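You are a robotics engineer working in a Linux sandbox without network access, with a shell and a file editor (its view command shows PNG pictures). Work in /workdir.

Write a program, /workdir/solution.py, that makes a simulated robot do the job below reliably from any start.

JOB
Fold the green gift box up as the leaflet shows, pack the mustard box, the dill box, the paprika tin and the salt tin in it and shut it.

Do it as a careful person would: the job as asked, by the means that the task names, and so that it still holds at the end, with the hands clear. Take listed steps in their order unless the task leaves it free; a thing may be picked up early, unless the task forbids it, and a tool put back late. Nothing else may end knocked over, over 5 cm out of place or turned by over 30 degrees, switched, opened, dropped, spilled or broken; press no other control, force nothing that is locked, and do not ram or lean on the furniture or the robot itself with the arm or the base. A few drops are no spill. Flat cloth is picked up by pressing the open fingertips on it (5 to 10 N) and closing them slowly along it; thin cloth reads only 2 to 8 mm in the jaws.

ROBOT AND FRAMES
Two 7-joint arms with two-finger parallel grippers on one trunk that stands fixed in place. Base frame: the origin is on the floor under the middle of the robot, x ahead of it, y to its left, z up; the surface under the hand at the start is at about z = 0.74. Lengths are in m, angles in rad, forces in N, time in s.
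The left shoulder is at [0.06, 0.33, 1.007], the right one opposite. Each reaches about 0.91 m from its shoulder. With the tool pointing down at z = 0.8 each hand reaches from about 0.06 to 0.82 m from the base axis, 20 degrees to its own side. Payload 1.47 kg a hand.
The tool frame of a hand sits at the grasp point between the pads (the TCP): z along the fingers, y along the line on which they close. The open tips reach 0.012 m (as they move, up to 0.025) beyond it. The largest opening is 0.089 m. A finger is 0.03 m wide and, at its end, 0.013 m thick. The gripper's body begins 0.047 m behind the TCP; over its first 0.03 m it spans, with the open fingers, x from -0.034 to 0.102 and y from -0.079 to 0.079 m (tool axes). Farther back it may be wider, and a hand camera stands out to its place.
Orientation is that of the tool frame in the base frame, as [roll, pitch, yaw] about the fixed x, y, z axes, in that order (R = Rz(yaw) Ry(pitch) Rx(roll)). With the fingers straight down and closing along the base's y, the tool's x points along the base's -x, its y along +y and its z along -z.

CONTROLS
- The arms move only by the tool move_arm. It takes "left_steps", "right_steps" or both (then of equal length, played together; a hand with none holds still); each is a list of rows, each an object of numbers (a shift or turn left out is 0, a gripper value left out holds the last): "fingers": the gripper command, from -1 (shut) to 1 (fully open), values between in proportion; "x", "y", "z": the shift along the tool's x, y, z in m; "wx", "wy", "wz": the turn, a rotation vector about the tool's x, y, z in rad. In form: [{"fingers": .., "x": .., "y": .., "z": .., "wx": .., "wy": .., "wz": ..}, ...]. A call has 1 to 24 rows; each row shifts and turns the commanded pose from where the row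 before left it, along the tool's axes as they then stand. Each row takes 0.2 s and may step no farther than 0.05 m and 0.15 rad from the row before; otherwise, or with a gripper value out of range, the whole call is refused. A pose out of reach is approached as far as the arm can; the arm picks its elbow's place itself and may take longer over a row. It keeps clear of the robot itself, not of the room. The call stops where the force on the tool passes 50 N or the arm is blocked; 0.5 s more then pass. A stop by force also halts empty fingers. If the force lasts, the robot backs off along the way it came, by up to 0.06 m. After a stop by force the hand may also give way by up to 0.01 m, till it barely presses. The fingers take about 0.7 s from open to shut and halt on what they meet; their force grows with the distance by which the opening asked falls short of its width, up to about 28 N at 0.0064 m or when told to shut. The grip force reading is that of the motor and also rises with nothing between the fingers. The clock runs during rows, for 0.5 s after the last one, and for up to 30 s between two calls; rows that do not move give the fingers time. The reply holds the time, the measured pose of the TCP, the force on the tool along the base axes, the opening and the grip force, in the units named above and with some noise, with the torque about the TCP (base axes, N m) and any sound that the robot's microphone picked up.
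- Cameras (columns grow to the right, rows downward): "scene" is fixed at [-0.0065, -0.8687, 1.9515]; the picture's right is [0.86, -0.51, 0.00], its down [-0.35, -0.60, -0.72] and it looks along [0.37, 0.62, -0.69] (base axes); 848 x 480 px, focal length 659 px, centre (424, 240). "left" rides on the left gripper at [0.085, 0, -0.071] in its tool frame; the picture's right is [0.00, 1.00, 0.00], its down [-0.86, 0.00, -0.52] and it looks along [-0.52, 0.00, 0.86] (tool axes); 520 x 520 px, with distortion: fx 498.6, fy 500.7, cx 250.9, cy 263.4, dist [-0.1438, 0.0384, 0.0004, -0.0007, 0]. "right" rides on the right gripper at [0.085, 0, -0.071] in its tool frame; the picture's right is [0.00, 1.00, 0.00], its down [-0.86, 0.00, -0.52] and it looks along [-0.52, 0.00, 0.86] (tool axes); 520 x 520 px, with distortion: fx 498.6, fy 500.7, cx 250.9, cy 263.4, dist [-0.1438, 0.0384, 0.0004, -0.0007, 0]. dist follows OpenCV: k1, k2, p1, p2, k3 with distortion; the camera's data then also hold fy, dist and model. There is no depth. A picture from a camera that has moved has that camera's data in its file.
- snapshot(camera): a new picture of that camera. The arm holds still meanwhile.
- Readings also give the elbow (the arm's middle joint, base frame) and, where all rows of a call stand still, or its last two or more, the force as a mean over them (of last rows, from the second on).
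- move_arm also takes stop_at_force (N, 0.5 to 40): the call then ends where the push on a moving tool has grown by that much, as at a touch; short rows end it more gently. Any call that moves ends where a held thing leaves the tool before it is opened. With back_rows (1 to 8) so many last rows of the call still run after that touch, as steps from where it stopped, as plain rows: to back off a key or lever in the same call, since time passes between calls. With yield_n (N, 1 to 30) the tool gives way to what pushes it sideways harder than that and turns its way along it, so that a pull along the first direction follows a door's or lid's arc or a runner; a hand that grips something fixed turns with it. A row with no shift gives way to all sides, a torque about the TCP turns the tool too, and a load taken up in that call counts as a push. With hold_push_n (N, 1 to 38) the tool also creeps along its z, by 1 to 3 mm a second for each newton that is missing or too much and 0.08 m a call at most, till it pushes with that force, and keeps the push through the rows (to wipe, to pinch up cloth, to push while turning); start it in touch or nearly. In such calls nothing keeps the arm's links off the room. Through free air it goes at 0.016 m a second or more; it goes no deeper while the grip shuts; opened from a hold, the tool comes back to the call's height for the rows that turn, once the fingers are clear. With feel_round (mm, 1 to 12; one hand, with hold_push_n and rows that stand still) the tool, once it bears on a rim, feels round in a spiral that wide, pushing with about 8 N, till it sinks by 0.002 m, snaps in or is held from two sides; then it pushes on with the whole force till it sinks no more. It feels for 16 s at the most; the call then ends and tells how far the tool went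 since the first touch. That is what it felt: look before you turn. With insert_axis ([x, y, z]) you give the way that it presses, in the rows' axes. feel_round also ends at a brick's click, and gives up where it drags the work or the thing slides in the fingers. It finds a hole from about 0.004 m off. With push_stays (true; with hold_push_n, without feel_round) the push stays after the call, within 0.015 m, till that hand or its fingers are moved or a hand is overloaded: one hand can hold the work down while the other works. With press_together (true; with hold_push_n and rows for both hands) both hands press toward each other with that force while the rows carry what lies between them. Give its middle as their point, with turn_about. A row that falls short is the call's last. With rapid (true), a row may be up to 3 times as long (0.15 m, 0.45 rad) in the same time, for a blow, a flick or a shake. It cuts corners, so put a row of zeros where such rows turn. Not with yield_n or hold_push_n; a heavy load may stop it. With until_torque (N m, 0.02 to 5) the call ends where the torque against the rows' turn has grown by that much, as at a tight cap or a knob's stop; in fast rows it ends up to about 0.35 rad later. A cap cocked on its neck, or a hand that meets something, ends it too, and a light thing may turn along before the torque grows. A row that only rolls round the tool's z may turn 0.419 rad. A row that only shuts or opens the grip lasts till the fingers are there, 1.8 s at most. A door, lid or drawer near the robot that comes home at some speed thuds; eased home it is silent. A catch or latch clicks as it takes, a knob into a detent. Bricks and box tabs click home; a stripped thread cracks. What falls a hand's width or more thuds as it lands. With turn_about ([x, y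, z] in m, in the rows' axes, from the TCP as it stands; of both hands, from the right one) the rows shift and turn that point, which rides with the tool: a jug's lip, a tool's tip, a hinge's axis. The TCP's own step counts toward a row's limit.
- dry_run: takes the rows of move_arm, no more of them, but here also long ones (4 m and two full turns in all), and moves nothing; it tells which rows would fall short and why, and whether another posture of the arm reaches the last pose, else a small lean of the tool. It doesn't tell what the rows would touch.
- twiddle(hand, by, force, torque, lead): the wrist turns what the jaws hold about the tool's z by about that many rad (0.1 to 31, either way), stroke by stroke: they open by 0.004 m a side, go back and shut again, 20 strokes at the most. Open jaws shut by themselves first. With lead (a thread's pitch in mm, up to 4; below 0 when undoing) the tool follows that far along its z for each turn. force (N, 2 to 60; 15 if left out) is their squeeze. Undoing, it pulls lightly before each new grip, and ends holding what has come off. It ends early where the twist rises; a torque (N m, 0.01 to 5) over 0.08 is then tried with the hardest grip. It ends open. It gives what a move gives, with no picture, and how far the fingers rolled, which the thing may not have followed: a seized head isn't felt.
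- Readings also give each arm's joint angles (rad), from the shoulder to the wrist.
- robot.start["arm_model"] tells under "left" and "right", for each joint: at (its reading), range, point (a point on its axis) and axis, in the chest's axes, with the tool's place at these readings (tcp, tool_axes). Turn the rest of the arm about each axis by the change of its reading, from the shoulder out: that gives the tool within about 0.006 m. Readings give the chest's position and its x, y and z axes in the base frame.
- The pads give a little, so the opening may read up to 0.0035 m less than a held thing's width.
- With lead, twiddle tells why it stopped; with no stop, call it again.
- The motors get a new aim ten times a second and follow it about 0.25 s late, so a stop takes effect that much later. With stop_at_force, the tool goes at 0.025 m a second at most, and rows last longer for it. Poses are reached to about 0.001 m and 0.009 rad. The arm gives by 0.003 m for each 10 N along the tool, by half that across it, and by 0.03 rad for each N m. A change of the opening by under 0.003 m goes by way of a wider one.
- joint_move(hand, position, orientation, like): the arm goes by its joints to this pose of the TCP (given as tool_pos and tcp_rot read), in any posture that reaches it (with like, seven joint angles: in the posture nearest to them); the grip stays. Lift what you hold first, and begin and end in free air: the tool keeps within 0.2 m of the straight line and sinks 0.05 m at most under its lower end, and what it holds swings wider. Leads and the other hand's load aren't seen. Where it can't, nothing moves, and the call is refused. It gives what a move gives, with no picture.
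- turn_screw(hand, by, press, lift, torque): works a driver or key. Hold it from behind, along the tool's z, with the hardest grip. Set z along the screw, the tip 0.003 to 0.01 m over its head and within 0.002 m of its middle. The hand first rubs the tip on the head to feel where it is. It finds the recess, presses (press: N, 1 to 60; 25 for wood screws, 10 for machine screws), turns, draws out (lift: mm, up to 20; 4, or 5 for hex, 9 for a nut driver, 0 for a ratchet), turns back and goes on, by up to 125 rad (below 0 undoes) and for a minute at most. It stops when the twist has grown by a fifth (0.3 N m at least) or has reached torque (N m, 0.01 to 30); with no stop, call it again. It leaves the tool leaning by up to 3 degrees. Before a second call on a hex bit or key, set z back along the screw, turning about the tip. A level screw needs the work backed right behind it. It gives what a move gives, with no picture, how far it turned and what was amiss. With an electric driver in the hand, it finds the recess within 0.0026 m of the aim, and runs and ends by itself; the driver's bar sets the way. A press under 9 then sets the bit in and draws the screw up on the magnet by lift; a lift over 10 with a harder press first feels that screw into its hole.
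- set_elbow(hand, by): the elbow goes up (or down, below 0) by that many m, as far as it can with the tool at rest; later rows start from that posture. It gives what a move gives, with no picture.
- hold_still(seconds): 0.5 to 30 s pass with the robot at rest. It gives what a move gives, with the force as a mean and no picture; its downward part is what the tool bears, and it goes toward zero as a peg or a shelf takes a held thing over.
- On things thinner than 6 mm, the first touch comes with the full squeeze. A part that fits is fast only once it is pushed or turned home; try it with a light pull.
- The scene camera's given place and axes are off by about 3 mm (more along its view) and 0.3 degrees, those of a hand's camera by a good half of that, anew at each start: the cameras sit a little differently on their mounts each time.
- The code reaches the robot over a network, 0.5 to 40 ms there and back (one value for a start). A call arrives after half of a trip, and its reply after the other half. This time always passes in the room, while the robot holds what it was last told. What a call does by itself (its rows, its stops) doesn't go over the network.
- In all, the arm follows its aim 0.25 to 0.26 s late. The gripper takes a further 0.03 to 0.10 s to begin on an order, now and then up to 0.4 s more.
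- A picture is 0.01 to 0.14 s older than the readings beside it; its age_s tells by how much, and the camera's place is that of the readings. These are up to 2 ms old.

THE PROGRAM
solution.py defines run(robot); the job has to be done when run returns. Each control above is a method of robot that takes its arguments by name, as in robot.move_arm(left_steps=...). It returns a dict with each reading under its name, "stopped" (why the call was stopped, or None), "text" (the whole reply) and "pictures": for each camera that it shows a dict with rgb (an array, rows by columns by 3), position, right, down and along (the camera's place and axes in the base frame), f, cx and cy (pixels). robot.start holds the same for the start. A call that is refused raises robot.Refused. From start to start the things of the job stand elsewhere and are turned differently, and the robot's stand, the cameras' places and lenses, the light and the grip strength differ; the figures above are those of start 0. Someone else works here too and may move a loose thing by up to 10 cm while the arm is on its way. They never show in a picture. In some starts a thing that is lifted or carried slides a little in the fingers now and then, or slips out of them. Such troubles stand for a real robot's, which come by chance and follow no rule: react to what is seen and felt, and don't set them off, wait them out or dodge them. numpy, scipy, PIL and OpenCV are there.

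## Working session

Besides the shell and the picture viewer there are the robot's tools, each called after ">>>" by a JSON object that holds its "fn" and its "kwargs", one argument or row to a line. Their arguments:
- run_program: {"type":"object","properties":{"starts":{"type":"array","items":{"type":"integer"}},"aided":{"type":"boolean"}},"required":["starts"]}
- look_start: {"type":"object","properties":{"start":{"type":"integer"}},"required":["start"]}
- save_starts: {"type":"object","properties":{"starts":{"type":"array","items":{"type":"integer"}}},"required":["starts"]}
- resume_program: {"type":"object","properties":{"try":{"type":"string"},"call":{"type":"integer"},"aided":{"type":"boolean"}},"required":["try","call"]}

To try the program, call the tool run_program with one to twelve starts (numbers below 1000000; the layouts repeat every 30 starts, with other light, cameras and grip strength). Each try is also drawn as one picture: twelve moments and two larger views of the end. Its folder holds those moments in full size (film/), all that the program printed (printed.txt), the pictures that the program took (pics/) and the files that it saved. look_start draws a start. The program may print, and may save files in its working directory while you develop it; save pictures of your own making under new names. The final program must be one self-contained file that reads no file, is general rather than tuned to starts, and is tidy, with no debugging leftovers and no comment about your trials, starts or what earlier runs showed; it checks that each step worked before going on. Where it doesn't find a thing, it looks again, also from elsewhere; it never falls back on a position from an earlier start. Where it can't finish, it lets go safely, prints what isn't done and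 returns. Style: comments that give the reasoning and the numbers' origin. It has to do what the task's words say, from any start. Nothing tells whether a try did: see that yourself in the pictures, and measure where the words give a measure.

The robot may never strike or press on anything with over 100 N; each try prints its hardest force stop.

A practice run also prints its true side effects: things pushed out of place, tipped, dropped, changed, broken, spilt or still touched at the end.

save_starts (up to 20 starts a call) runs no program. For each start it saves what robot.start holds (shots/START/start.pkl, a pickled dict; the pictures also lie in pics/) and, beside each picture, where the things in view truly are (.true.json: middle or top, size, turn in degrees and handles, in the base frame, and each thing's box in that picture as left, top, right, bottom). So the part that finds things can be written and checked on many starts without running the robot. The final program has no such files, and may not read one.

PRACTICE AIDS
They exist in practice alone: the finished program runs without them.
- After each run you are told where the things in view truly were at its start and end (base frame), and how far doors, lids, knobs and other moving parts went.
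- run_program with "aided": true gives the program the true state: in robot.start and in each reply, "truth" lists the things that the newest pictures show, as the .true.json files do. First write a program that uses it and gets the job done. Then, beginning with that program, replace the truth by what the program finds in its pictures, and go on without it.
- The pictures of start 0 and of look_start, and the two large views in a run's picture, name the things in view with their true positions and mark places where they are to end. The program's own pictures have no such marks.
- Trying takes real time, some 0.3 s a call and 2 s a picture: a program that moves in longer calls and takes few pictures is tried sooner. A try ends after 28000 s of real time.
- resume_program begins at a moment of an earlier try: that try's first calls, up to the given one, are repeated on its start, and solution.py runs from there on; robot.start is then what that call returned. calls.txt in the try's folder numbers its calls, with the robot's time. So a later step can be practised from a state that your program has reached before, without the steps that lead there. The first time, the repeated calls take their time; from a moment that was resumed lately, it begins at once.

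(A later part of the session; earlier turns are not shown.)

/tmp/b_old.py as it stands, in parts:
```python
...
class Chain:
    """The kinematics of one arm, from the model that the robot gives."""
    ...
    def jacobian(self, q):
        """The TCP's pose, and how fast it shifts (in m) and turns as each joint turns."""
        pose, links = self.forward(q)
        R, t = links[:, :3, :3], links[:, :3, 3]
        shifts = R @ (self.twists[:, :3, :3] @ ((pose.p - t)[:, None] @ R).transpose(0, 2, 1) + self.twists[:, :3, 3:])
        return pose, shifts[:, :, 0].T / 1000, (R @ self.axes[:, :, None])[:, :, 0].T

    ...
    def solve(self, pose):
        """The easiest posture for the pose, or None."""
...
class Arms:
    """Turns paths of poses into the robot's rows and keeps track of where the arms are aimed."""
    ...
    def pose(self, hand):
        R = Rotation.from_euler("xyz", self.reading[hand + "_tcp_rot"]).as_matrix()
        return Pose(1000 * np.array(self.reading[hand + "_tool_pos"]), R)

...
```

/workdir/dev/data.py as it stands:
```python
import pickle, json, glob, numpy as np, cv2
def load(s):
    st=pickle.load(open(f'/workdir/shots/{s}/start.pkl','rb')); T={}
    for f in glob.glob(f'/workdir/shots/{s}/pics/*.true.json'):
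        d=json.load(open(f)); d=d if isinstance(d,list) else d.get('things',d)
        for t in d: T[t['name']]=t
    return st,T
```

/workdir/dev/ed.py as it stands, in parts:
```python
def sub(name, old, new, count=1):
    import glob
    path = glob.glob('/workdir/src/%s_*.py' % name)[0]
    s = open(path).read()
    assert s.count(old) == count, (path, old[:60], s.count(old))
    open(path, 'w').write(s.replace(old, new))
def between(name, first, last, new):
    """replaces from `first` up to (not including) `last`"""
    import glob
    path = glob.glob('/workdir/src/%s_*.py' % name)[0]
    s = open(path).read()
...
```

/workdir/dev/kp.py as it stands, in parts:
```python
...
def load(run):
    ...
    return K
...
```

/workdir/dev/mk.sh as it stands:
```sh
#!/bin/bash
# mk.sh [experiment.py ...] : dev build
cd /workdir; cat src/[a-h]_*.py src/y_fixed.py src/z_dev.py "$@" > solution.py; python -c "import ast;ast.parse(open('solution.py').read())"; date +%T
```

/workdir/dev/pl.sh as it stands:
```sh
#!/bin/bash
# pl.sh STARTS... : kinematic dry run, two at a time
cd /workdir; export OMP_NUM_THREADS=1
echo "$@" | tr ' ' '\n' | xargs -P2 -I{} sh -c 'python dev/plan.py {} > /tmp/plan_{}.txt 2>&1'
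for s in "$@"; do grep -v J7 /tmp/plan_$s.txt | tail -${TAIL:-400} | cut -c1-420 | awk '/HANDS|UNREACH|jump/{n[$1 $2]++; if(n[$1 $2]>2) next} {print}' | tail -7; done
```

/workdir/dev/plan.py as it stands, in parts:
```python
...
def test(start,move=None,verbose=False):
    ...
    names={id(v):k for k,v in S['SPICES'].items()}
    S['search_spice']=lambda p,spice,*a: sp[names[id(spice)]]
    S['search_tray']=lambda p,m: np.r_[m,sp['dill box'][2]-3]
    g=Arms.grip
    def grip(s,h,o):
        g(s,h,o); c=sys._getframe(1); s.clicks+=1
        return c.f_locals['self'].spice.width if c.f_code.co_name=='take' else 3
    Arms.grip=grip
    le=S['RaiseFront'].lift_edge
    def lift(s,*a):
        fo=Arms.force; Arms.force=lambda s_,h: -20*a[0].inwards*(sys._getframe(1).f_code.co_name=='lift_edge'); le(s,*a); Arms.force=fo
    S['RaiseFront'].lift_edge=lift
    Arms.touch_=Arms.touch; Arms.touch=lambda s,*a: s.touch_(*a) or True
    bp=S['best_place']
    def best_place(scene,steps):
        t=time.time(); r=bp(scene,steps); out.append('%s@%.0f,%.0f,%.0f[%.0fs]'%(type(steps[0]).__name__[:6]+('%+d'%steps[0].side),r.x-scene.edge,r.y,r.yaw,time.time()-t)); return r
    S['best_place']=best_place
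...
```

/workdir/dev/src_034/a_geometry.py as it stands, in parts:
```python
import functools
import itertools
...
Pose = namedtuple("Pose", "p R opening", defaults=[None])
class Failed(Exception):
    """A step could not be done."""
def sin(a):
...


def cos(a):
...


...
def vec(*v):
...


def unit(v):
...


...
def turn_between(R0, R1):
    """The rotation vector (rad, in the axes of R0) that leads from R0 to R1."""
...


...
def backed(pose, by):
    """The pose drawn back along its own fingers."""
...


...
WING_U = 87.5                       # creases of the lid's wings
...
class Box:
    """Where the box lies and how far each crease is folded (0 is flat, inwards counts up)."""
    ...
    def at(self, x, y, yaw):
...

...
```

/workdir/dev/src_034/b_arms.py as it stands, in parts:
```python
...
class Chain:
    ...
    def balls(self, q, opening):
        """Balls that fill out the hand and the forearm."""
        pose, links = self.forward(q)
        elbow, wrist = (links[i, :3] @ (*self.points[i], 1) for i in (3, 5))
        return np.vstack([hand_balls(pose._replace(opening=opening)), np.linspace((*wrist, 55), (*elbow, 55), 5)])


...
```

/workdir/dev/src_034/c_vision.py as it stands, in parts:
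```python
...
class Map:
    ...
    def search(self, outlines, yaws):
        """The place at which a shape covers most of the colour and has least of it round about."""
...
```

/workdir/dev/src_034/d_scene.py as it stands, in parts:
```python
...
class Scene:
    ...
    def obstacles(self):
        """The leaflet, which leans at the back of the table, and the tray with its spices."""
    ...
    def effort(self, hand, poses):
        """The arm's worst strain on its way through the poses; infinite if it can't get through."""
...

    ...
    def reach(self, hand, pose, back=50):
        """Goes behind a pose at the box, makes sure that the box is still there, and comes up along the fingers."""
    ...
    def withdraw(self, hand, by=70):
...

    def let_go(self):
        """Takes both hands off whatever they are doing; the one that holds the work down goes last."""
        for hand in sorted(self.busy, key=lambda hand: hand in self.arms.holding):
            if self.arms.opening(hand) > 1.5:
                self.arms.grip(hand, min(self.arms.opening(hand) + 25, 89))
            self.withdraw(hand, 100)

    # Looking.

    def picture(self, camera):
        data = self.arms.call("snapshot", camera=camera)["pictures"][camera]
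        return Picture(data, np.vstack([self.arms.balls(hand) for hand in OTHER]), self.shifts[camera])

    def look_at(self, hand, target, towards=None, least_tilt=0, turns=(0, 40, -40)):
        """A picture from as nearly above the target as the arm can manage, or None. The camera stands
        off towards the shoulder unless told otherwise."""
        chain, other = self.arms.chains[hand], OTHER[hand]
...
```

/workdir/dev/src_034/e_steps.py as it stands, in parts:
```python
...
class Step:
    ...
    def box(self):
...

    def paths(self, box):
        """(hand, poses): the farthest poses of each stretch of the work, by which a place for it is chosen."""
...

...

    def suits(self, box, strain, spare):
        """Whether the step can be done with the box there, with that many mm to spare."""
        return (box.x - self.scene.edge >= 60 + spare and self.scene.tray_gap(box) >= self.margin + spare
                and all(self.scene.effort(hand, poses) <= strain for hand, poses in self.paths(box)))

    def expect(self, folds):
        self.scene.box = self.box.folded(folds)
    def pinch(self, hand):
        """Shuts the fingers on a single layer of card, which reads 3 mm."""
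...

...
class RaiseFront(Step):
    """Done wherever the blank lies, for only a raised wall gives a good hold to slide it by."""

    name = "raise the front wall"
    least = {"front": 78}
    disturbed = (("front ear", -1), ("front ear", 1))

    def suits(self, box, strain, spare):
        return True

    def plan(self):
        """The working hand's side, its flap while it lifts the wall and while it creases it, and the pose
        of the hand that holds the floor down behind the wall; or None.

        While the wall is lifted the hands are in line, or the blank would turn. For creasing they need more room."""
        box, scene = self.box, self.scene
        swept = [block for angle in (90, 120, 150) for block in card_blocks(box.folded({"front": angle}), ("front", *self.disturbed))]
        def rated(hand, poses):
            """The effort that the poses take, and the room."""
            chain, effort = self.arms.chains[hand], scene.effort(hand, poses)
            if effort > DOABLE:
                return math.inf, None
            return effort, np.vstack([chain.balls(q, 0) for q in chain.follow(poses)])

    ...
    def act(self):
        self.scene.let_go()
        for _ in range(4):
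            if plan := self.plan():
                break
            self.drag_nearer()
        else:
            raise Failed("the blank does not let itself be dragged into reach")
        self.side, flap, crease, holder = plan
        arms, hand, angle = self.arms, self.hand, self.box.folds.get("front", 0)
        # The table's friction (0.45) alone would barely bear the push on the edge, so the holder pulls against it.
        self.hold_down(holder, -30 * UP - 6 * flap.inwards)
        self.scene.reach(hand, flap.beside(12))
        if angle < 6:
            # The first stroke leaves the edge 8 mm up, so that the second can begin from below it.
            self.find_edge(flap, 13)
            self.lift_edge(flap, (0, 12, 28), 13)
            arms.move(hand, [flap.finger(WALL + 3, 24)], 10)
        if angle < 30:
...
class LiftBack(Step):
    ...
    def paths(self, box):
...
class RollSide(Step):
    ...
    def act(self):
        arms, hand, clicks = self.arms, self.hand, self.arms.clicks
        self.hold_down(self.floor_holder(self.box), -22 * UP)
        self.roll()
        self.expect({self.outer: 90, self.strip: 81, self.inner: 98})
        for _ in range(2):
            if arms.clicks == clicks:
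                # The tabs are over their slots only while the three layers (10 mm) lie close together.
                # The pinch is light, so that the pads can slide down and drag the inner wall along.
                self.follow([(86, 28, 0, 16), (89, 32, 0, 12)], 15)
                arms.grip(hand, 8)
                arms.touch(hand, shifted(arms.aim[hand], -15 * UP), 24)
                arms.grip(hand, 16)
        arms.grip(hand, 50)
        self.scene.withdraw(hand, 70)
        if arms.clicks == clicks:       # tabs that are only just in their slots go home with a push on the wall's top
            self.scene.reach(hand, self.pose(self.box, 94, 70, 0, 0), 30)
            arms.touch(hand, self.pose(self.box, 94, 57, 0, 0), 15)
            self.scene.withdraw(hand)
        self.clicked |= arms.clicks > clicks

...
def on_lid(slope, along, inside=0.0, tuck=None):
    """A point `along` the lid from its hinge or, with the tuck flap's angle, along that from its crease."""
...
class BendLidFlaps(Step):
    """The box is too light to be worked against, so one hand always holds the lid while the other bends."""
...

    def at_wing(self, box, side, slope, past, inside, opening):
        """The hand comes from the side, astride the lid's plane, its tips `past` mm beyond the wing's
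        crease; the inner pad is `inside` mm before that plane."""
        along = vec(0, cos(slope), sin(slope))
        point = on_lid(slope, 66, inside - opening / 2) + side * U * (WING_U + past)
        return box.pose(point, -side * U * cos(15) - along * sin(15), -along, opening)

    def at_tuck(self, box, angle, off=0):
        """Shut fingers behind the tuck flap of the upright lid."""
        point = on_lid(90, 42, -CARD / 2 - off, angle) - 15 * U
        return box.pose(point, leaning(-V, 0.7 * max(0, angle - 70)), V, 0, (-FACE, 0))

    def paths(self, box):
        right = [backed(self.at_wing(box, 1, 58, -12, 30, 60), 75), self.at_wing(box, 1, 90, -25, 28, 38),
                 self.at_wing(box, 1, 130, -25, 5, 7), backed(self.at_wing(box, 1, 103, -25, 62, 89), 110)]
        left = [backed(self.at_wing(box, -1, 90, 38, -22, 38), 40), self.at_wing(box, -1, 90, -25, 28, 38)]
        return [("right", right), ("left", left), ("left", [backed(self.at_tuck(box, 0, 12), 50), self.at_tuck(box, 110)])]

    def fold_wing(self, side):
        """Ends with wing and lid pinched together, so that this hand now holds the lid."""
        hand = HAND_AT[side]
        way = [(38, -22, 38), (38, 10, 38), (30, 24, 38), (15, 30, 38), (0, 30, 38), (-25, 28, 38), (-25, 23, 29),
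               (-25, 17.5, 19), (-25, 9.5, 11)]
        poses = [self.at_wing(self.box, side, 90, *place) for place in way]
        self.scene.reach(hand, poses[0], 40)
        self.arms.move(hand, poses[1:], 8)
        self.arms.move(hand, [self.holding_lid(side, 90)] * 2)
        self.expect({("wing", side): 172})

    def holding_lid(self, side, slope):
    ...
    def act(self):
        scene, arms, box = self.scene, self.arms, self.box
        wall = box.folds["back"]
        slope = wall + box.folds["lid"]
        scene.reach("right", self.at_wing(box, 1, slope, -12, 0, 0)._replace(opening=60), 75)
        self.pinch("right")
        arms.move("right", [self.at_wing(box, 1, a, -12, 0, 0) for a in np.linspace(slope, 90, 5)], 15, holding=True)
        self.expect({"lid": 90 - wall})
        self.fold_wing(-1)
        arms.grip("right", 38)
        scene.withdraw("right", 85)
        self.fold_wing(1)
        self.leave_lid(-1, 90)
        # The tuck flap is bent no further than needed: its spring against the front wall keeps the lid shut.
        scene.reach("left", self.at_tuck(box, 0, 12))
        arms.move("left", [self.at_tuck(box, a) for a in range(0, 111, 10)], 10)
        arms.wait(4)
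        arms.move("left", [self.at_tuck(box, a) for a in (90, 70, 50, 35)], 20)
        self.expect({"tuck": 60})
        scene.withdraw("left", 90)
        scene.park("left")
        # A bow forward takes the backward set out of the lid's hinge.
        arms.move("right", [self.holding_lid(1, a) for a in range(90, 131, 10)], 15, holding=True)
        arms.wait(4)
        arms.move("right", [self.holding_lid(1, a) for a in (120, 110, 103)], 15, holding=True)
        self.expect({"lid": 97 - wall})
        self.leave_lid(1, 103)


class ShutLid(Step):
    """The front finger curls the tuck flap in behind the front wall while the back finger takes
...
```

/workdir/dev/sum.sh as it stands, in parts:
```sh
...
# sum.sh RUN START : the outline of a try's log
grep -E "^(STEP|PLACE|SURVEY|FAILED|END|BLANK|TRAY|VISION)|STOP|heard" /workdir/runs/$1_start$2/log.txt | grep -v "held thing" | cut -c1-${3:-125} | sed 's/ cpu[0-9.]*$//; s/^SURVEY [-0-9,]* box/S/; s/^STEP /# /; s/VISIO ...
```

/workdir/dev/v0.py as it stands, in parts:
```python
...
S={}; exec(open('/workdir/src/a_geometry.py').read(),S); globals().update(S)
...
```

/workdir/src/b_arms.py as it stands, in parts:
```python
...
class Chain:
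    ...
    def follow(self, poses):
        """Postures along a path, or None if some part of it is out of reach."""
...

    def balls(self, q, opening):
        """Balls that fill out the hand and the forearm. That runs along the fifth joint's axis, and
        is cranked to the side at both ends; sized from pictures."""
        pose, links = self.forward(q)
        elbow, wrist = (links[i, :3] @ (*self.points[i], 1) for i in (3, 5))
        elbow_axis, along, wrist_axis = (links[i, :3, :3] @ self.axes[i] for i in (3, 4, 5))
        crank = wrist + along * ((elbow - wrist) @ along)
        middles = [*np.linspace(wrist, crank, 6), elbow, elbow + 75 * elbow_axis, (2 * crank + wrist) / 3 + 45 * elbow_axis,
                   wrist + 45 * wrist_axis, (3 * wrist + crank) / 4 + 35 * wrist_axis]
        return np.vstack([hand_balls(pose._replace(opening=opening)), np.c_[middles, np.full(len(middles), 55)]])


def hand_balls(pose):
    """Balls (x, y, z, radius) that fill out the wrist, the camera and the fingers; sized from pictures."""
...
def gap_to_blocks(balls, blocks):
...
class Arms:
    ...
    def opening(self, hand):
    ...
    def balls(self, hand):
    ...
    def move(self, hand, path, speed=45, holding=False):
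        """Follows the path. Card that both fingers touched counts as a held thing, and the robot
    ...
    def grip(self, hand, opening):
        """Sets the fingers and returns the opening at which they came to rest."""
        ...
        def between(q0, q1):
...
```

```bash
cd /workdir; cat > dev/t_gap2.py <<'EOF'
import sys,glob,pickle; sys.path.insert(0,'/workdir/dev')
import numpy as np
np.set_printoptions(precision=1,suppress=True,linewidth=160)
for f in sorted(glob.glob('/workdir/src/[a-h]_*.py')): exec(compile(open(f).read(),f,'exec'))
G=dict(globals()); exec(open("/tmp/b_old.py").read(),G); old=G['Chain'].balls
st=pickle.load(open('/workdir/shots/1/start.pkl','rb'))
class R: start=st
ch=Arms(R).chains; D=pickle.load(open('/workdir/runs/035_start1/probe.pkl','rb'))
aim=Pose(*D['aim']['right'])
def near(c,pose,q):
    q=np.array(q)
    for i in range(60):
        now,s,t=c.jacobian(q); miss=np.r_[(pose.p-now.p)/1000,0.3*now.R@turn_between(now.R,pose.R)]; J=np.vstack([s,0.3*t]); q=q+0.5*J.T@np.linalg.solve(J@J.T+1e-4*np.eye(6),miss)
    return q
for first,d,t in D['probes']:
    m=re.search(r'row (\d+): the arm would meet the other arm; short by ([\d.]+)',t)
    if not m or m.group(1)=='1': continue
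    d=np.array(d,float); p=aim.p+first+d*(int(m.group(1))-1)/23-unit(d)*1000*float(m.group(2))
    q=near(ch['right'],aim._replace(p=p),D['right']); o=[]
    for f in (Chain.balls,old):
        A,B=f(ch['right'],q,0),f(ch['left'],D['left'],0)
        g=np.linalg.norm(A[:,None,:3]-B[None,:,:3],axis=2)-A[:,3:]-B[:,3]; o.append((round(g.min()),*map(int,np.unravel_index(g.argmin(),g.shape))))
    print(p,o)
EOF
OMP_NUM_THREADS=1 python dev/t_gap2.py
```

```text
[415.7 242.9 798. ] [(20, 1, 21), (5, 1, 21)]
[375.2 242.9 811.4] [(33, 1, 21), (3, 1, 21)]
[392.7 260.4 798. ] [(25, 1, 21), (0, 1, 21)]
[384.7 242.9 807.5] [(30, 1, 21), (2, 1, 21)]
[375.2 252.4 807.5] [(32, 1, 21), (1, 1, 21)]
[225.2 355.2 798. ] [(56, 20, 25), (63, 19, 23)]
[435.2 232.7 798. ] [(18, 1, 21), (7, 1, 20)]
[495.2 218.  838. ] [(-4, 1, 20), (-7, 1, 20)]
[315.2 242.9 852.8] [(21, 28, 25), (-7, 1, 22)]
```

```bash
cd /workdir; cp /tmp/b_old.py src/b_arms.py; cd dev; python - <<'EOF'
from ed import *
sub('b','''    def balls(self, q, opening):
        """Balls that fill out the hand and the forearm."""''','''    def balls(self, q, opening, sway=0):
        """Balls that fill out the hand and the forearm, if the elbow may be `sway` mm off its place."""''')
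sub('b','(*elbow, 55), 5)','(*elbow, 55 + sway), 5)')
sub('e','''    disturbed = (("front ear", -1), ("front ear", 1))

''','''    disturbed = (("front ear", -1), ("front ear", 1))
    sway = 70       # the robot places the elbows itself, up to this far from where they are planned

''')
sub('e','chain.balls(q, 0) for q in','chain.balls(q, 0, self.sway) for q in')
sub('e','''        self.side, flap, crease, holder = plan
''','''        self.side, flap, crease, holder = plan
        self.sway += 15     # a further try leaves the arms more room
''')
between('d','    def let_go(self):','\n    # Looking.','''    def let_go(self):
        """Takes both hands off whatever they are doing. The one that holds the work down goes last,
        unless it hems the other in."""
        for hand in 2 * sorted(self.busy, key=lambda hand: hand in self.arms.holding):
            if hand in self.busy:
                with contextlib.suppress(Failed):
                    if self.arms.opening(hand) > 1.5:
                        self.arms.grip(hand, min(self.arms.opening(hand) + 25, 89))
                    self.withdraw(hand, 100)
        if self.busy:
            raise Failed("a hand cannot be drawn back")
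''')
sub('a','import functools','import contextlib\nimport functools')
EOF
cd ..; for s in 16 0 29 2 3 5; do echo == $s; awk '/^STEP roll/{p=1;print;next} /^STEP/{p=0} p' runs/034_start$s/log.txt | grep -E "STEP|:14(27|28|29|35)|heard" | sed 's/ H[-0-9]* box [-0-9,]*//; s/^[0-9]* t[0-9]* //; s/move<//; s/   TEXT heard://' | cut -c1-75 | paste -sd'|' | sed 's/STEP roll the \(left\|right\)[^|]*/\n\1/g'; done
```

```text
== 16

right|follow:1427 r 94,-23,28 F -6,1,-4 o16 rwt=77 riw=93|grip:1428 r 97,-22,30 F 2,-2,-5 o9 row=90 rwt=71 riw=109| click, click|touch<act:1429 r 96,-18,24 F 6,-3,7 o9 rwt=82 riw=99|
left|follow:1427 l -94,-23,31 F 0,0,-3 o16 lwt=79 liw=90|grip:1428 l -97,-23,31 F -2,-1,-6 o10 low=90 lwt=70 liw=110| click, click|touch<act:1429 l -97,-23,29 F -2,-3,-1 o10 lwt=80 liw=101
== 0

right|follow:1427 r 94,-23,30 F -2,-3,-1 o15 rwt=77 riw=93|grip:1428 r 96,-22,31 F 1,-3,-1 o9 row=90 rwt=71 riw=109| click, click|touch<act:1429 r 95,-22,30 F 11,-9,19 o10 rwt=80 riw=101|
left|follow:1427 l -95,-23,29 F 2,-2,-5 o15 lwt=75 liw=96|grip:1428 l -97,-22,30 F -3,-1,-4 o10 low=90 lwt=71 liw=109| click, click|touch<act:1429 l -98,-19,22 F -1,-2,7 o10 lwt=81 liw=99
== 29

right|follow:1427 r 95,-24,31 F -1,-1,-3 o14 rwt=75 riw=96|grip:1428 r 97,-22,32 F 1,-2,-2 o10 fw=86 row=90 rwt=70 riw=110| click, click|touch<act:1429 r 96,-20,27 F 6,-5,13 o10 rwt=80 riw=100|
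left|follow:1427 l -94,-22,30 F 3,0,-5 o15 lwt=75 liw=96|grip:1428 l -96,-22,31 F -1,-2,-5 o9 low=90 lwt=70 liw=110|touch<act:1429 l -97,-20,30 F -3,-4,3 o10 |follow:1427 l -96,-23,32 F -1,0,0 o12 | click, click|grip:1428 l -97,-24,32 F -3,1,-1 o10 lwt=80 liw=100|touch<act:1429 l -96,-21,27 F -5,-7,16 o10 
== 2

right|follow:1427 r 95,-23,28 F -4,1,-5 o14 rwt=73 riw=100|grip:1428 r 97,-23,28 F 2,-1,-4 o9 row=90 fw=87 rwt=70 riw=110|touch<act:1429 r 96,-22,28 F 11,-8,14 o10 |follow:1427 r 95,-22,28 F 1,0,-2 o12 rwt=79 riw=100| click, click|grip:1428 r 96,-23,28 F 4,0,0 o10 rwt=80|touch<act:1429 r 96,-20,19 F 5,-1,7 o10 rwt=81 riw=100|
left|follow:1427 l -94,-24,30 F 2,-1,-4 o15 lwt=76 liw=94|grip:1428 l -97,-23,31 F -2,-2,-1 o10 low=90 lwt=71 liw=109| click, click|touch<act:1429 l -97,-20,25 F -1,-5,14 o10 lwt=80 liw=100
== 3

right|follow:1427 r 94,-24,29 F -2,0,-3 o15 riw=96 rwt=75|grip:1428 r 95,-24,29 F 0,-1,-3 o12 riw=105 rwt=70|touch<act:1429 r 95,-20,26 F 6,-5,11 o12 riw=107 rwt=69 row=90|follow:1427 r 95,-23,28 F 0,0,0 o12 |grip:1428 r 95,-23,28 F 3,-1,0 o11 |touch<act:1429 r 95,-21,19 F 7,-1,10 o11 riw=110| click, click|touch<act:1435 r 92,-22,64 F 2,-2,10 o0 riw=99 rwt=81|
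left|follow:1427 l -94,-24,30 F 2,-2,-3 o17 lwt=81 liw=87|grip:1428 l -96,-23,31 F -1,-3,-1 o13 lwt=72 liw=102|touch<act:1429 l -95,-20,26 F 1,-8,17 o14 |follow:1427 l -96,-23,28 F -2,0,-1 o13 |grip:1428 l -96,-23,28 F -3,-1,0 o11 liw=107|touch<act:1429 l -96,-20,19 F -4,-1,9 o11 |touch<act:1435 l -94,-21,66 F -1,1,1 o0 |follow:1427 l -95,-22,32 F 0,-1,0 o12 |grip:1428 l -95,-22,32 F -2,1,0 o10 | click, click|touch<act:1429 l -96,-21,20 F -1,0,5 o10 lwt=80 liw=100
== 5

right|follow:1427 r 94,-23,29 F -6,1,-4 o16 rwt=80 riw=88|grip:1428 r 95,-23,30 F -2,-2,-1 o12 rwt=71 riw=104|touch<act:1429 r 95,-20,23 F 3,-3,13 o12 rwt=70 riw=107|follow:1427 r 96,-23,29 F -1,0,0 o11 |grip:1428 r 96,-23,29 F 2,2,0 o11 |touch<act:1429 r 95,-21,22 F 5,-2,11 o11 row=90 riw=109|touch<act:1435 r 94,-23,66 F 2,0,2 o0 |follow:1427 r 95,-22,32 F -3,0,-1 o12 |grip:1428 r 94,-22,32 F -3,0,0 o10 | click, click|touch<act:1429 r 94,-21,21 F -2,0,5 o10 rwt=81 riw=100|
left|follow:1427 l -92,-23,27 F 0,0,1 o20 lwt=94 liw=68|push<hold_down:1427 r 40,-2,8 F 1,0,22 o0 |follow:1427 l -92,-23,29 F 3,1,-5 o19 lwt=87 liw=78|grip:1428 l -95,-22,30 F -3,-1,-4 o13 lwt=70 liw=104|touch<act:1429 l -95,-20,27 F -3,-8,18 o13 low=90|follow:1427 l -94,-23,27 F -2,-2,0 o16 lwt=75 liw=96|grip:1428 l -95,-23,28 F -3,-3,0 o14 lwt=71 liw=102|touch<act:1429 l -95,-21,24 F -5,-9,20 o14 |touch<act:1435 l -94,-23,66 F -1,0,1 o0 |follow:1427 l -95,-21,32 F 1,0,-1 o12 |grip:1428 l -95,-21,32 F 0,1,0 o12 |touch<act:1429 l -95,-20,24 F 1,3,-2 o11 liw=108|follow:1427 l -94,-22,32 F -1,1,0 o12 |grip:1428 l -95,-22,32 F -3,1,0 o10 |touch<act:1429 l -95,-20,24 F -3,-1,11 o10 |touch<act:1435 l -94,-22,66 F 0,0,0 o0 |follow:1427 l -95,-22,32 F 0,0,0 o11 |grip:1428 l -95,-22,32 F 1,0,0 o10 | click, click|touch<act:1429 l -96,-20,21 F -2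,0,7 o9 lwt=82 liw=99
```

```bash
cd /workdir/dev; python - <<'EOF'
from ed import *
sub('e','''        for _ in range(2):
            if arms.clicks == clicks:
                # The tabs are over their slots only while the three layers (10 mm) lie close together.
                # The pinch is light, so that the pads can slide down and drag the inner wall along.
                self.follow([(86, 28, 0, 16), (89, 32, 0, 12)], 15)
                arms.grip(hand, 8)
''','''        for _ in range(3):
            if arms.clicks == clicks:
                # The tabs are over their slots only while the three layers (10 mm) lie close together.
                # The pinch is then eased, so that the pads can slide down and drag the inner wall along.
                self.follow([(86, 28, 0, 16), (89, 32, 0, 12)], 15)
                arms.grip(hand, 0)
                arms.grip(hand, 8)
''')
between('e','    def at_wing(self, box, side','    def at_tuck(','''    def at_wing(self, box, side, slope, past, inside, opening, height=66, tilt=15):
        """The hand comes from the side, astride the lid's plane, its tips `past` mm beyond the wing's
        crease; the inner pad is `inside` mm before that plane."""
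        along = vec(0, cos(slope), sin(slope))
        point = on_lid(slope, height, inside - opening / 2) + side * U * (WING_U + past)
        return box.pose(point, -side * U * cos(tilt) - along * sin(tilt), -along, opening)

    def over_wing(self, box, slope):
        """The right hand's hold across the wing while that is still flat. It has to reach well on to the lid,
        or the box would swing about the crease; the palm (71 mm behind the tips) only allows that from above."""
        return self.at_wing(box, 1, slope, -27, 0, 0, 95, 25)

''')
sub('e','right = [backed(self.at_wing(box, 1, 58, -12, 30, 60), 75),','right = [backed(self.over_wing(box, 55), 90),')
sub('e','''        way = [(38, -22, 38), (38, 10, 38), (30, 24, 38), (15, 30, 38), (0, 30, 38), (-25, 28, 38), (-25, 23, 29),
               (-25, 17.5, 19), (-25, 9.5, 11)]
        poses = [self.at_wing(self.box, side, 90, *place) for place in way]
        self.scene.reach(hand, poses[0], 40)
        self.arms.move(hand, poses[1:], 8)
        self.arms.move(hand, [self.holding_lid(side, 90)] * 2)
''','''        way = [(42, -22, 38), (40, 8, 38), (30, 22, 38), (15, 29, 38), (0, 30, 38), (-25, 28, 38), (-25, 23, 29),
               (-25, 17.5, 19), (-25, 9.5, 11)]
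        poses = [self.at_wing(self.box, side, 90, *place) for place in way]
        self.scene.reach(hand, poses[0], 40)
        self.arms.move(hand, poses[1:], 8)
        self.arms.move(hand, [self.holding_lid(side, 90)] * 2)
        if not 4.5 < self.arms.opening(hand) < 10:      # two layers read 6 to 8 mm
            raise Failed(f"the {hand} wing has not been folded onto the lid")
''')
sub('e','''        scene.reach("right", self.at_wing(box, 1, slope, -12, 0, 0)._replace(opening=60), 75)
        self.pinch("right")
        arms.move("right", [self.at_wing(box, 1, a, -12, 0, 0) for a in np.linspace(slope, 90, 5)], 15, holding=True)
''','''        scene.reach("right", self.over_wing(box, slope)._replace(opening=60), 90)
        self.pinch("right")
        arms.move("right", [self.over_wing(box, a) for a in np.linspace(slope, 90, 5)], 15, holding=True)
''')
sub('e','scene.withdraw("right", 85)','scene.withdraw("right", 95)')
EOF
cd ..; dev/pl.sh 1 7 10 18 25 27 29 6 2>&1 | cut -c1-250 | sed 's/\[[0-9]*s\]//g'
```

```text
  jump right [ 0.442 -0.245  1.064] [-1.43  0.44  1.    0.05  0.61 -0.21 -0.49]
1 t717 cpu34 r a-25>40 c-1 H(-29,29) az150 l32 c1 LiftBa-1@95,140,-0 FoldEa-1@95,300,-90 Pack+1@95,140,-90 m0/g6 d0/g6 p0/g10 s0/g18 !!the left wing has not been folded onto the lid !!the left wing has not been folded onto the lid !!t
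  jump left [0.47  0.28  1.028] [-1.18  0.25  0.99 -0.01  0.38 -0.07 -0.23]
7 t690 cpu21 l a25>-40 c1 H(64,38) az-15 l40 c1 LiftBa-1@95,180,-0 FoldEa-1@75,280,-90 Pack+1@95,200,-90 m18/g7 d-12/g5 p0/g8 s18/g14 !!the left wing has not been folded onto the lid !!the left wing has not been folded onto the lid !!
10 t704 cpu25 l a25>-40 c1 H(62,35) az0 l32 c1 LiftBa-1@95,140,-0 FoldEa-1@75,200,-90 LiftSi+1@95,180,-105 Pack+1@75,140,-90 m0/g6 d18/g8 p18/g6 s-12/g6 !!the left wing has not been folded onto the lid !!the left wing has not been
18 t697 cpu28 r a-25>40 c-1 H(-29,29) az150 l32 c1 LiftBa-1@95,140,0 FoldEa-1@75,140,-90 m0/g6 d0/g6 p0/g7 s-12/g6 !!the left wing has not been folded onto the lid !!the left wing has not been folded onto the lid !!the left wing has not 
25 t714 cpu32 drag l a25>-40 c1 H(64,38) az-15 l40 c1 LiftBa-1@95,160,0 FoldEa-1@95,300,-75 FoldEa+1@75,300,-90 LiftSi+1@95,380,-90 RollSi+1@75,180,-90 m18/g8 d18/g7 p18/g12 s18/g6 !!the left wing has not been folded onto the 
27 t700 cpu22 l a25>-40 c1 H(64,38) az-15 l40 c1 LiftBa-1@95,180,0 FoldEa-1@95,260,-90 Pack+1@95,140,-90 m0/g6 d0/g5 p18/g8 s0/g10 !!the left wing has not been folded onto the lid !!the left wing has not been folded onto the lid !!the
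29 t679 cpu27 r a-45>-40 c1 H(-65,29) az150 l40 c1 LiftBa-1@95,140,-0 FoldEa-1@75,140,-90 m18/g8 d0/g6 p0/g12 s18/g7 !!the left wing has not been folded onto the lid !!the left wing has not been folded onto the lid !!the left wing has not
6 t714 cpu32 drag r a-45>-40 c1 H(-65,29) az150 l40 c1 LiftBa-1@95,140,0 FoldEa-1@95,160,-90 m0/g6 d0/g6 p0/g18 s-12/g22 !!the left wing has not been folded onto the lid !!the left wing has not been folded onto the lid !!the left wing ha
```

```bash
cd /workdir/dev; python - <<'EOF'
from ed import *
sub('e','[(42, -22, 38), (40, 8, 38)','[(40, -22, 38), (40, 8, 38)')
s=open('plan.py').read()
s=s.replace("    le=S['RaiseFront'].lift_edge","    op=Arms.opening; Arms.opening=lambda s,h: 7 if sys._getframe(1).f_code.co_name=='fold_wing' else op(s,h)\n    le=S['RaiseFront'].lift_edge")
open('plan.py','w').write(s)
EOF
cd ..; dev/pl.sh 7 10 18 25 27 29 0 2 4 5 8 9 2>&1 | grep -v jump | cut -c1-250 | sed 's/\[[0-9]*s\]//g; s/m[-0-9]*.g[0-9]* d.*s[-0-9]*.g[0-9]*//'; dev/mk.sh; SMOKE=1 OMP_NUM_THREADS=1 python dev/plan.py 20 | tail -2 | cut -c1-200
```

```text
7 t632 cpu21 l a25>-40 c1 H(64,38) az-15 l40 c1 LiftBa-1@95,180,-0 FoldEa-1@75,280,-90 Pack+1@95,200,-90  shut55 
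10 t652 cpu25 l a25>-40 c1 H(62,35) az0 l32 c1 LiftBa-1@95,140,-0 FoldEa-1@75,200,-90 LiftSi+1@95,180,-105 Pack+1@75,140,-90  shut30 
18 t652 cpu27 r a-25>40 c-1 H(-29,29) az150 l32 c1 LiftBa-1@95,140,0 FoldEa-1@75,140,-90  shut55 
25 t705 cpu27 drag l a25>-40 c1 H(64,38) az-15 l40 c1 LiftBa-1@95,160,0 FoldEa-1@95,300,-75 FoldEa+1@75,300,-90 LiftSi+1@95,380,-90 RollSi+1@75,180,-90  ShutLi-1@95,160,-97 !!no free way for the
27 t641 cpu20 l a25>-40 c1 H(64,38) az-15 l40 c1 LiftBa-1@95,180,0 FoldEa-1@95,260,-90 Pack+1@95,140,-90  shut0 
29 t626 cpu24 r a-45>-40 c1 H(-65,29) az150 l40 c1 LiftBa-1@95,140,-0 FoldEa-1@75,140,-90  shut30 
0 t649 cpu27 l a45>40 c1 H(65,29) az30 l40 c1 LiftBa-1@95,140,0 FoldEa-1@95,340,-90 Pack+1@95,140,-90  shut0 
2 t651 cpu26 l a45>40 c1 H(65,29) az30 l40 c1 LiftBa-1@95,140,-0 FoldEa-1@95,240,-90 Pack+1@95,140,-90  shut0 
4 t665 cpu30 r a45>-40 c-1 H(48,28) az30 l25 c1 LiftBa-1@95,140,0 FoldEa-1@95,300,-90 Pack+1@95,140,-90  shut0 
5 t650 cpu28 r a-45>40 c-1 H(-48,28) az150 l25 c1 LiftBa-1@95,140,0 FoldEa-1@95,140,-90  shut0 
8 t637 cpu28 l a45>40 c1 H(65,29) az30 l40 c1 LiftBa-1@95,140,0 FoldEa-1@75,140,-90  shut0 
9 t635 cpu24 r a-25>40 c-1 H(-34,24) az120 l32 c1 LiftBa-1@95,140,0 FoldEa-1@95,160,-90  shut0 
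18:21:59
  J7 right t1 [ 0.  -0.4  0.   2.2 -0.   1.3  2.9]
20 t636 cpu27 r a-25>40 c1 H(-30,29) az150 l40 c1[7s] LiftBa-1@95,140,-0[5s] FoldEa-1@95,140,-90[0s] m0/g6 d0/g6 p0/g12 s0/g6 shut0 
```

```bash
cd /workdir; cat /tmp/plan_25.txt | cut -c1-900; cat dev/edges.json
```

```text
25 t705 cpu27 drag l a25>-40 c1 H(64,38) az-15 l40 c1[2s] LiftBa-1@95,160,0[2s] FoldEa-1@95,300,-75[1s] FoldEa+1@75,300,-90[1s] LiftSi+1@95,380,-90[1s] RollSi+1@75,180,-90[3s] m18/g8 d18/g7 p18/g12 s18/g6 ShutLi-1@95,160,-97[0s] !!no free way for the right hand to [ 572.  133. 1168.] shut30 
{"0": 372.0, "1": 386.0, "2": 432.0, "3": 380.0, "4": 386.0, "5": 434.0, "6": 440.0, "7": 442.0, "8": 434.0, "9": 430.0, "10": 480.0, "11": 382.0, "12": 378.0, "13": 384.0, "14": 428.0, "15": 436.0, "16": 374.0, "17": 438.0, "18": 484.0, "19": 384.0, "20": 434.0, "21": 428.0, "22": 446.0, "23": 430.0, "24": 376.0, "25": 488.0, "26": 382.0, "27": 434.0, "28": 386.0, "29": 478.0}
```

```bash
cd /workdir; cat > dev/t_shut.py <<'EOF'
import sys,glob,pickle; sys.path.insert(0,'/workdir/dev')
import numpy as np
np.set_printoptions(precision=2,suppress=True,linewidth=160)
for f in sorted(glob.glob('/workdir/src/[a-h]_*.py')): exec(compile(open(f).read(),f,'exec'))
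st=pickle.load(open('/workdir/shots/25/start.pkl','rb'))
class R: start=st
sc=Scene(R); sc.edge=488
for x,y,yaw in [(75,180,-90),(75,140,-90),(85,140,-90),(95,140,-90),(75,100,-90),(75,220,-90),(75,180,-97),(95,160,-97),(75,140,-97),(75,140,-104)]:
    box=Box(488+x,y,yaw); sc.box=box; o=[]
    s=ShutLid(sc,-1)
    for s.along in (0,30,55): o.append([sc.effort(h,p) for h,p in s.paths(box)])
    print(x,y,yaw,np.array(o).ravel(),np.array([sc.effort(h,p) for h,p in BendLidFlaps(sc,1).paths(box)]))
box=Box(488+75,180,-90); s.along=30
for h,ps in s.paths(box):
    for p in ps: print(h,p.p.round(),sc.arms.chains[h].solve(p),gap_to_blocks(hand_balls(p),sc.obstacles()))
EOF
OMP_NUM_THREADS=1 python dev/t_shut.py
```

```text
75 180 -90 [ inf 0.31  inf 0.31 1.89 0.32] [1.11 0.31 0.13]
75 140 -90 [ inf 0.32 1.29 0.33 0.81 0.34] [0.87 0.32 0.16]
85 140 -90 [ inf 0.31  inf 0.32 1.47 0.33] [1.37 0.32 0.15]
95 140 -90 [ inf 0.31  inf 0.32  inf 0.33] [2.23 0.32 0.15]
75 100 -90 [1.06 0.33 0.62 0.34 0.37 0.34] [0.75 0.33 0.18]
75 220 -90 [ inf 0.35  inf 0.32  inf 0.3 ] [1.61 0.31 0.1 ]
75 180 -97 [0.94 0.34 0.32 0.32 0.21 0.3 ] [0.46 1.05 0.07]
95 160 -97 [1.89 0.28 0.76 0.27 0.34 0.28] [0.44 2.08 0.08]
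75 140 -97 [0.31 0.3  0.22 0.29 0.22 0.3 ] [0.45 0.43 0.11]
75 140 -104 [0.22 0.31 0.23 0.3  0.24 0.29] [0.5   inf 0.05]
right [665. 109. 833.] None 150.05267464415158
right [642. 141. 797.] [ 0.43  1.42  0.14  0.43  0.67  1.33 -0.16] 159.51868789594562
left [ 602.  150. 1011.] [ 0.32  0.33  0.    1.49 -0.    1.32  1.89] 311.36380609823976
left [529. 150. 844.] [ 0.37  0.14  0.    2.38 -0.41  0.32  2.31] 341.3235986051585
left [513. 150. 816.] [0.38 0.28 0.   2.16 0.   0.7  1.95] 326.46955449509863
```

```bash
cd /workdir/dev; python - <<'EOF'
from ed import *
sub('e','''    def fold_wing(self, side):''','''    def suits(self, box, strain, spare):
        # Afterwards the tuck flap overhangs the front wall, by which the box is slid; and it may drift by some 6 mm.
        drifted = box.at(box.x + 6, box.y, box.yaw)
        return super().suits(box, strain, spare) and ShutLid(self.scene, -1).suits(drifted, strain, spare)

    def fold_wing(self, side):''')
EOF
cd ..; dev/pl.sh 10 18 25 29 2>&1 | grep -v jump | cut -c1-290 | sed 's/\[[0-9]*s\]//g; s/m[-0-9]*.g[0-9]* d.*s[-0-9]*.g[0-9]*//'; dev/mk.sh
```

```text
10 t652 cpu28 l a25>-40 c1 H(62,35) az0 l32 c1 LiftBa-1@95,140,-0 FoldEa-1@75,200,-90 LiftSi+1@95,180,-105 Pack+1@75,140,-90  shut30 
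18 t652 cpu29 r a-25>40 c-1 H(-29,29) az150 l32 c1 LiftBa-1@95,140,0 FoldEa-1@75,140,-90  shut55 
25 t696 cpu31 drag l a25>-40 c1 H(64,38) az-15 l40 c1 LiftBa-1@95,160,0 FoldEa-1@95,300,-75 FoldEa+1@75,300,-90 LiftSi+1@95,380,-90 RollSi+1@75,180,-90  BendLi+1@75,160,-97 shut0 
29 t626 cpu26 r a-45>-40 c1 H(-65,29) az150 l40 c1 LiftBa-1@95,140,-0 FoldEa-1@75,140,-90  shut30 
18:23:59
```

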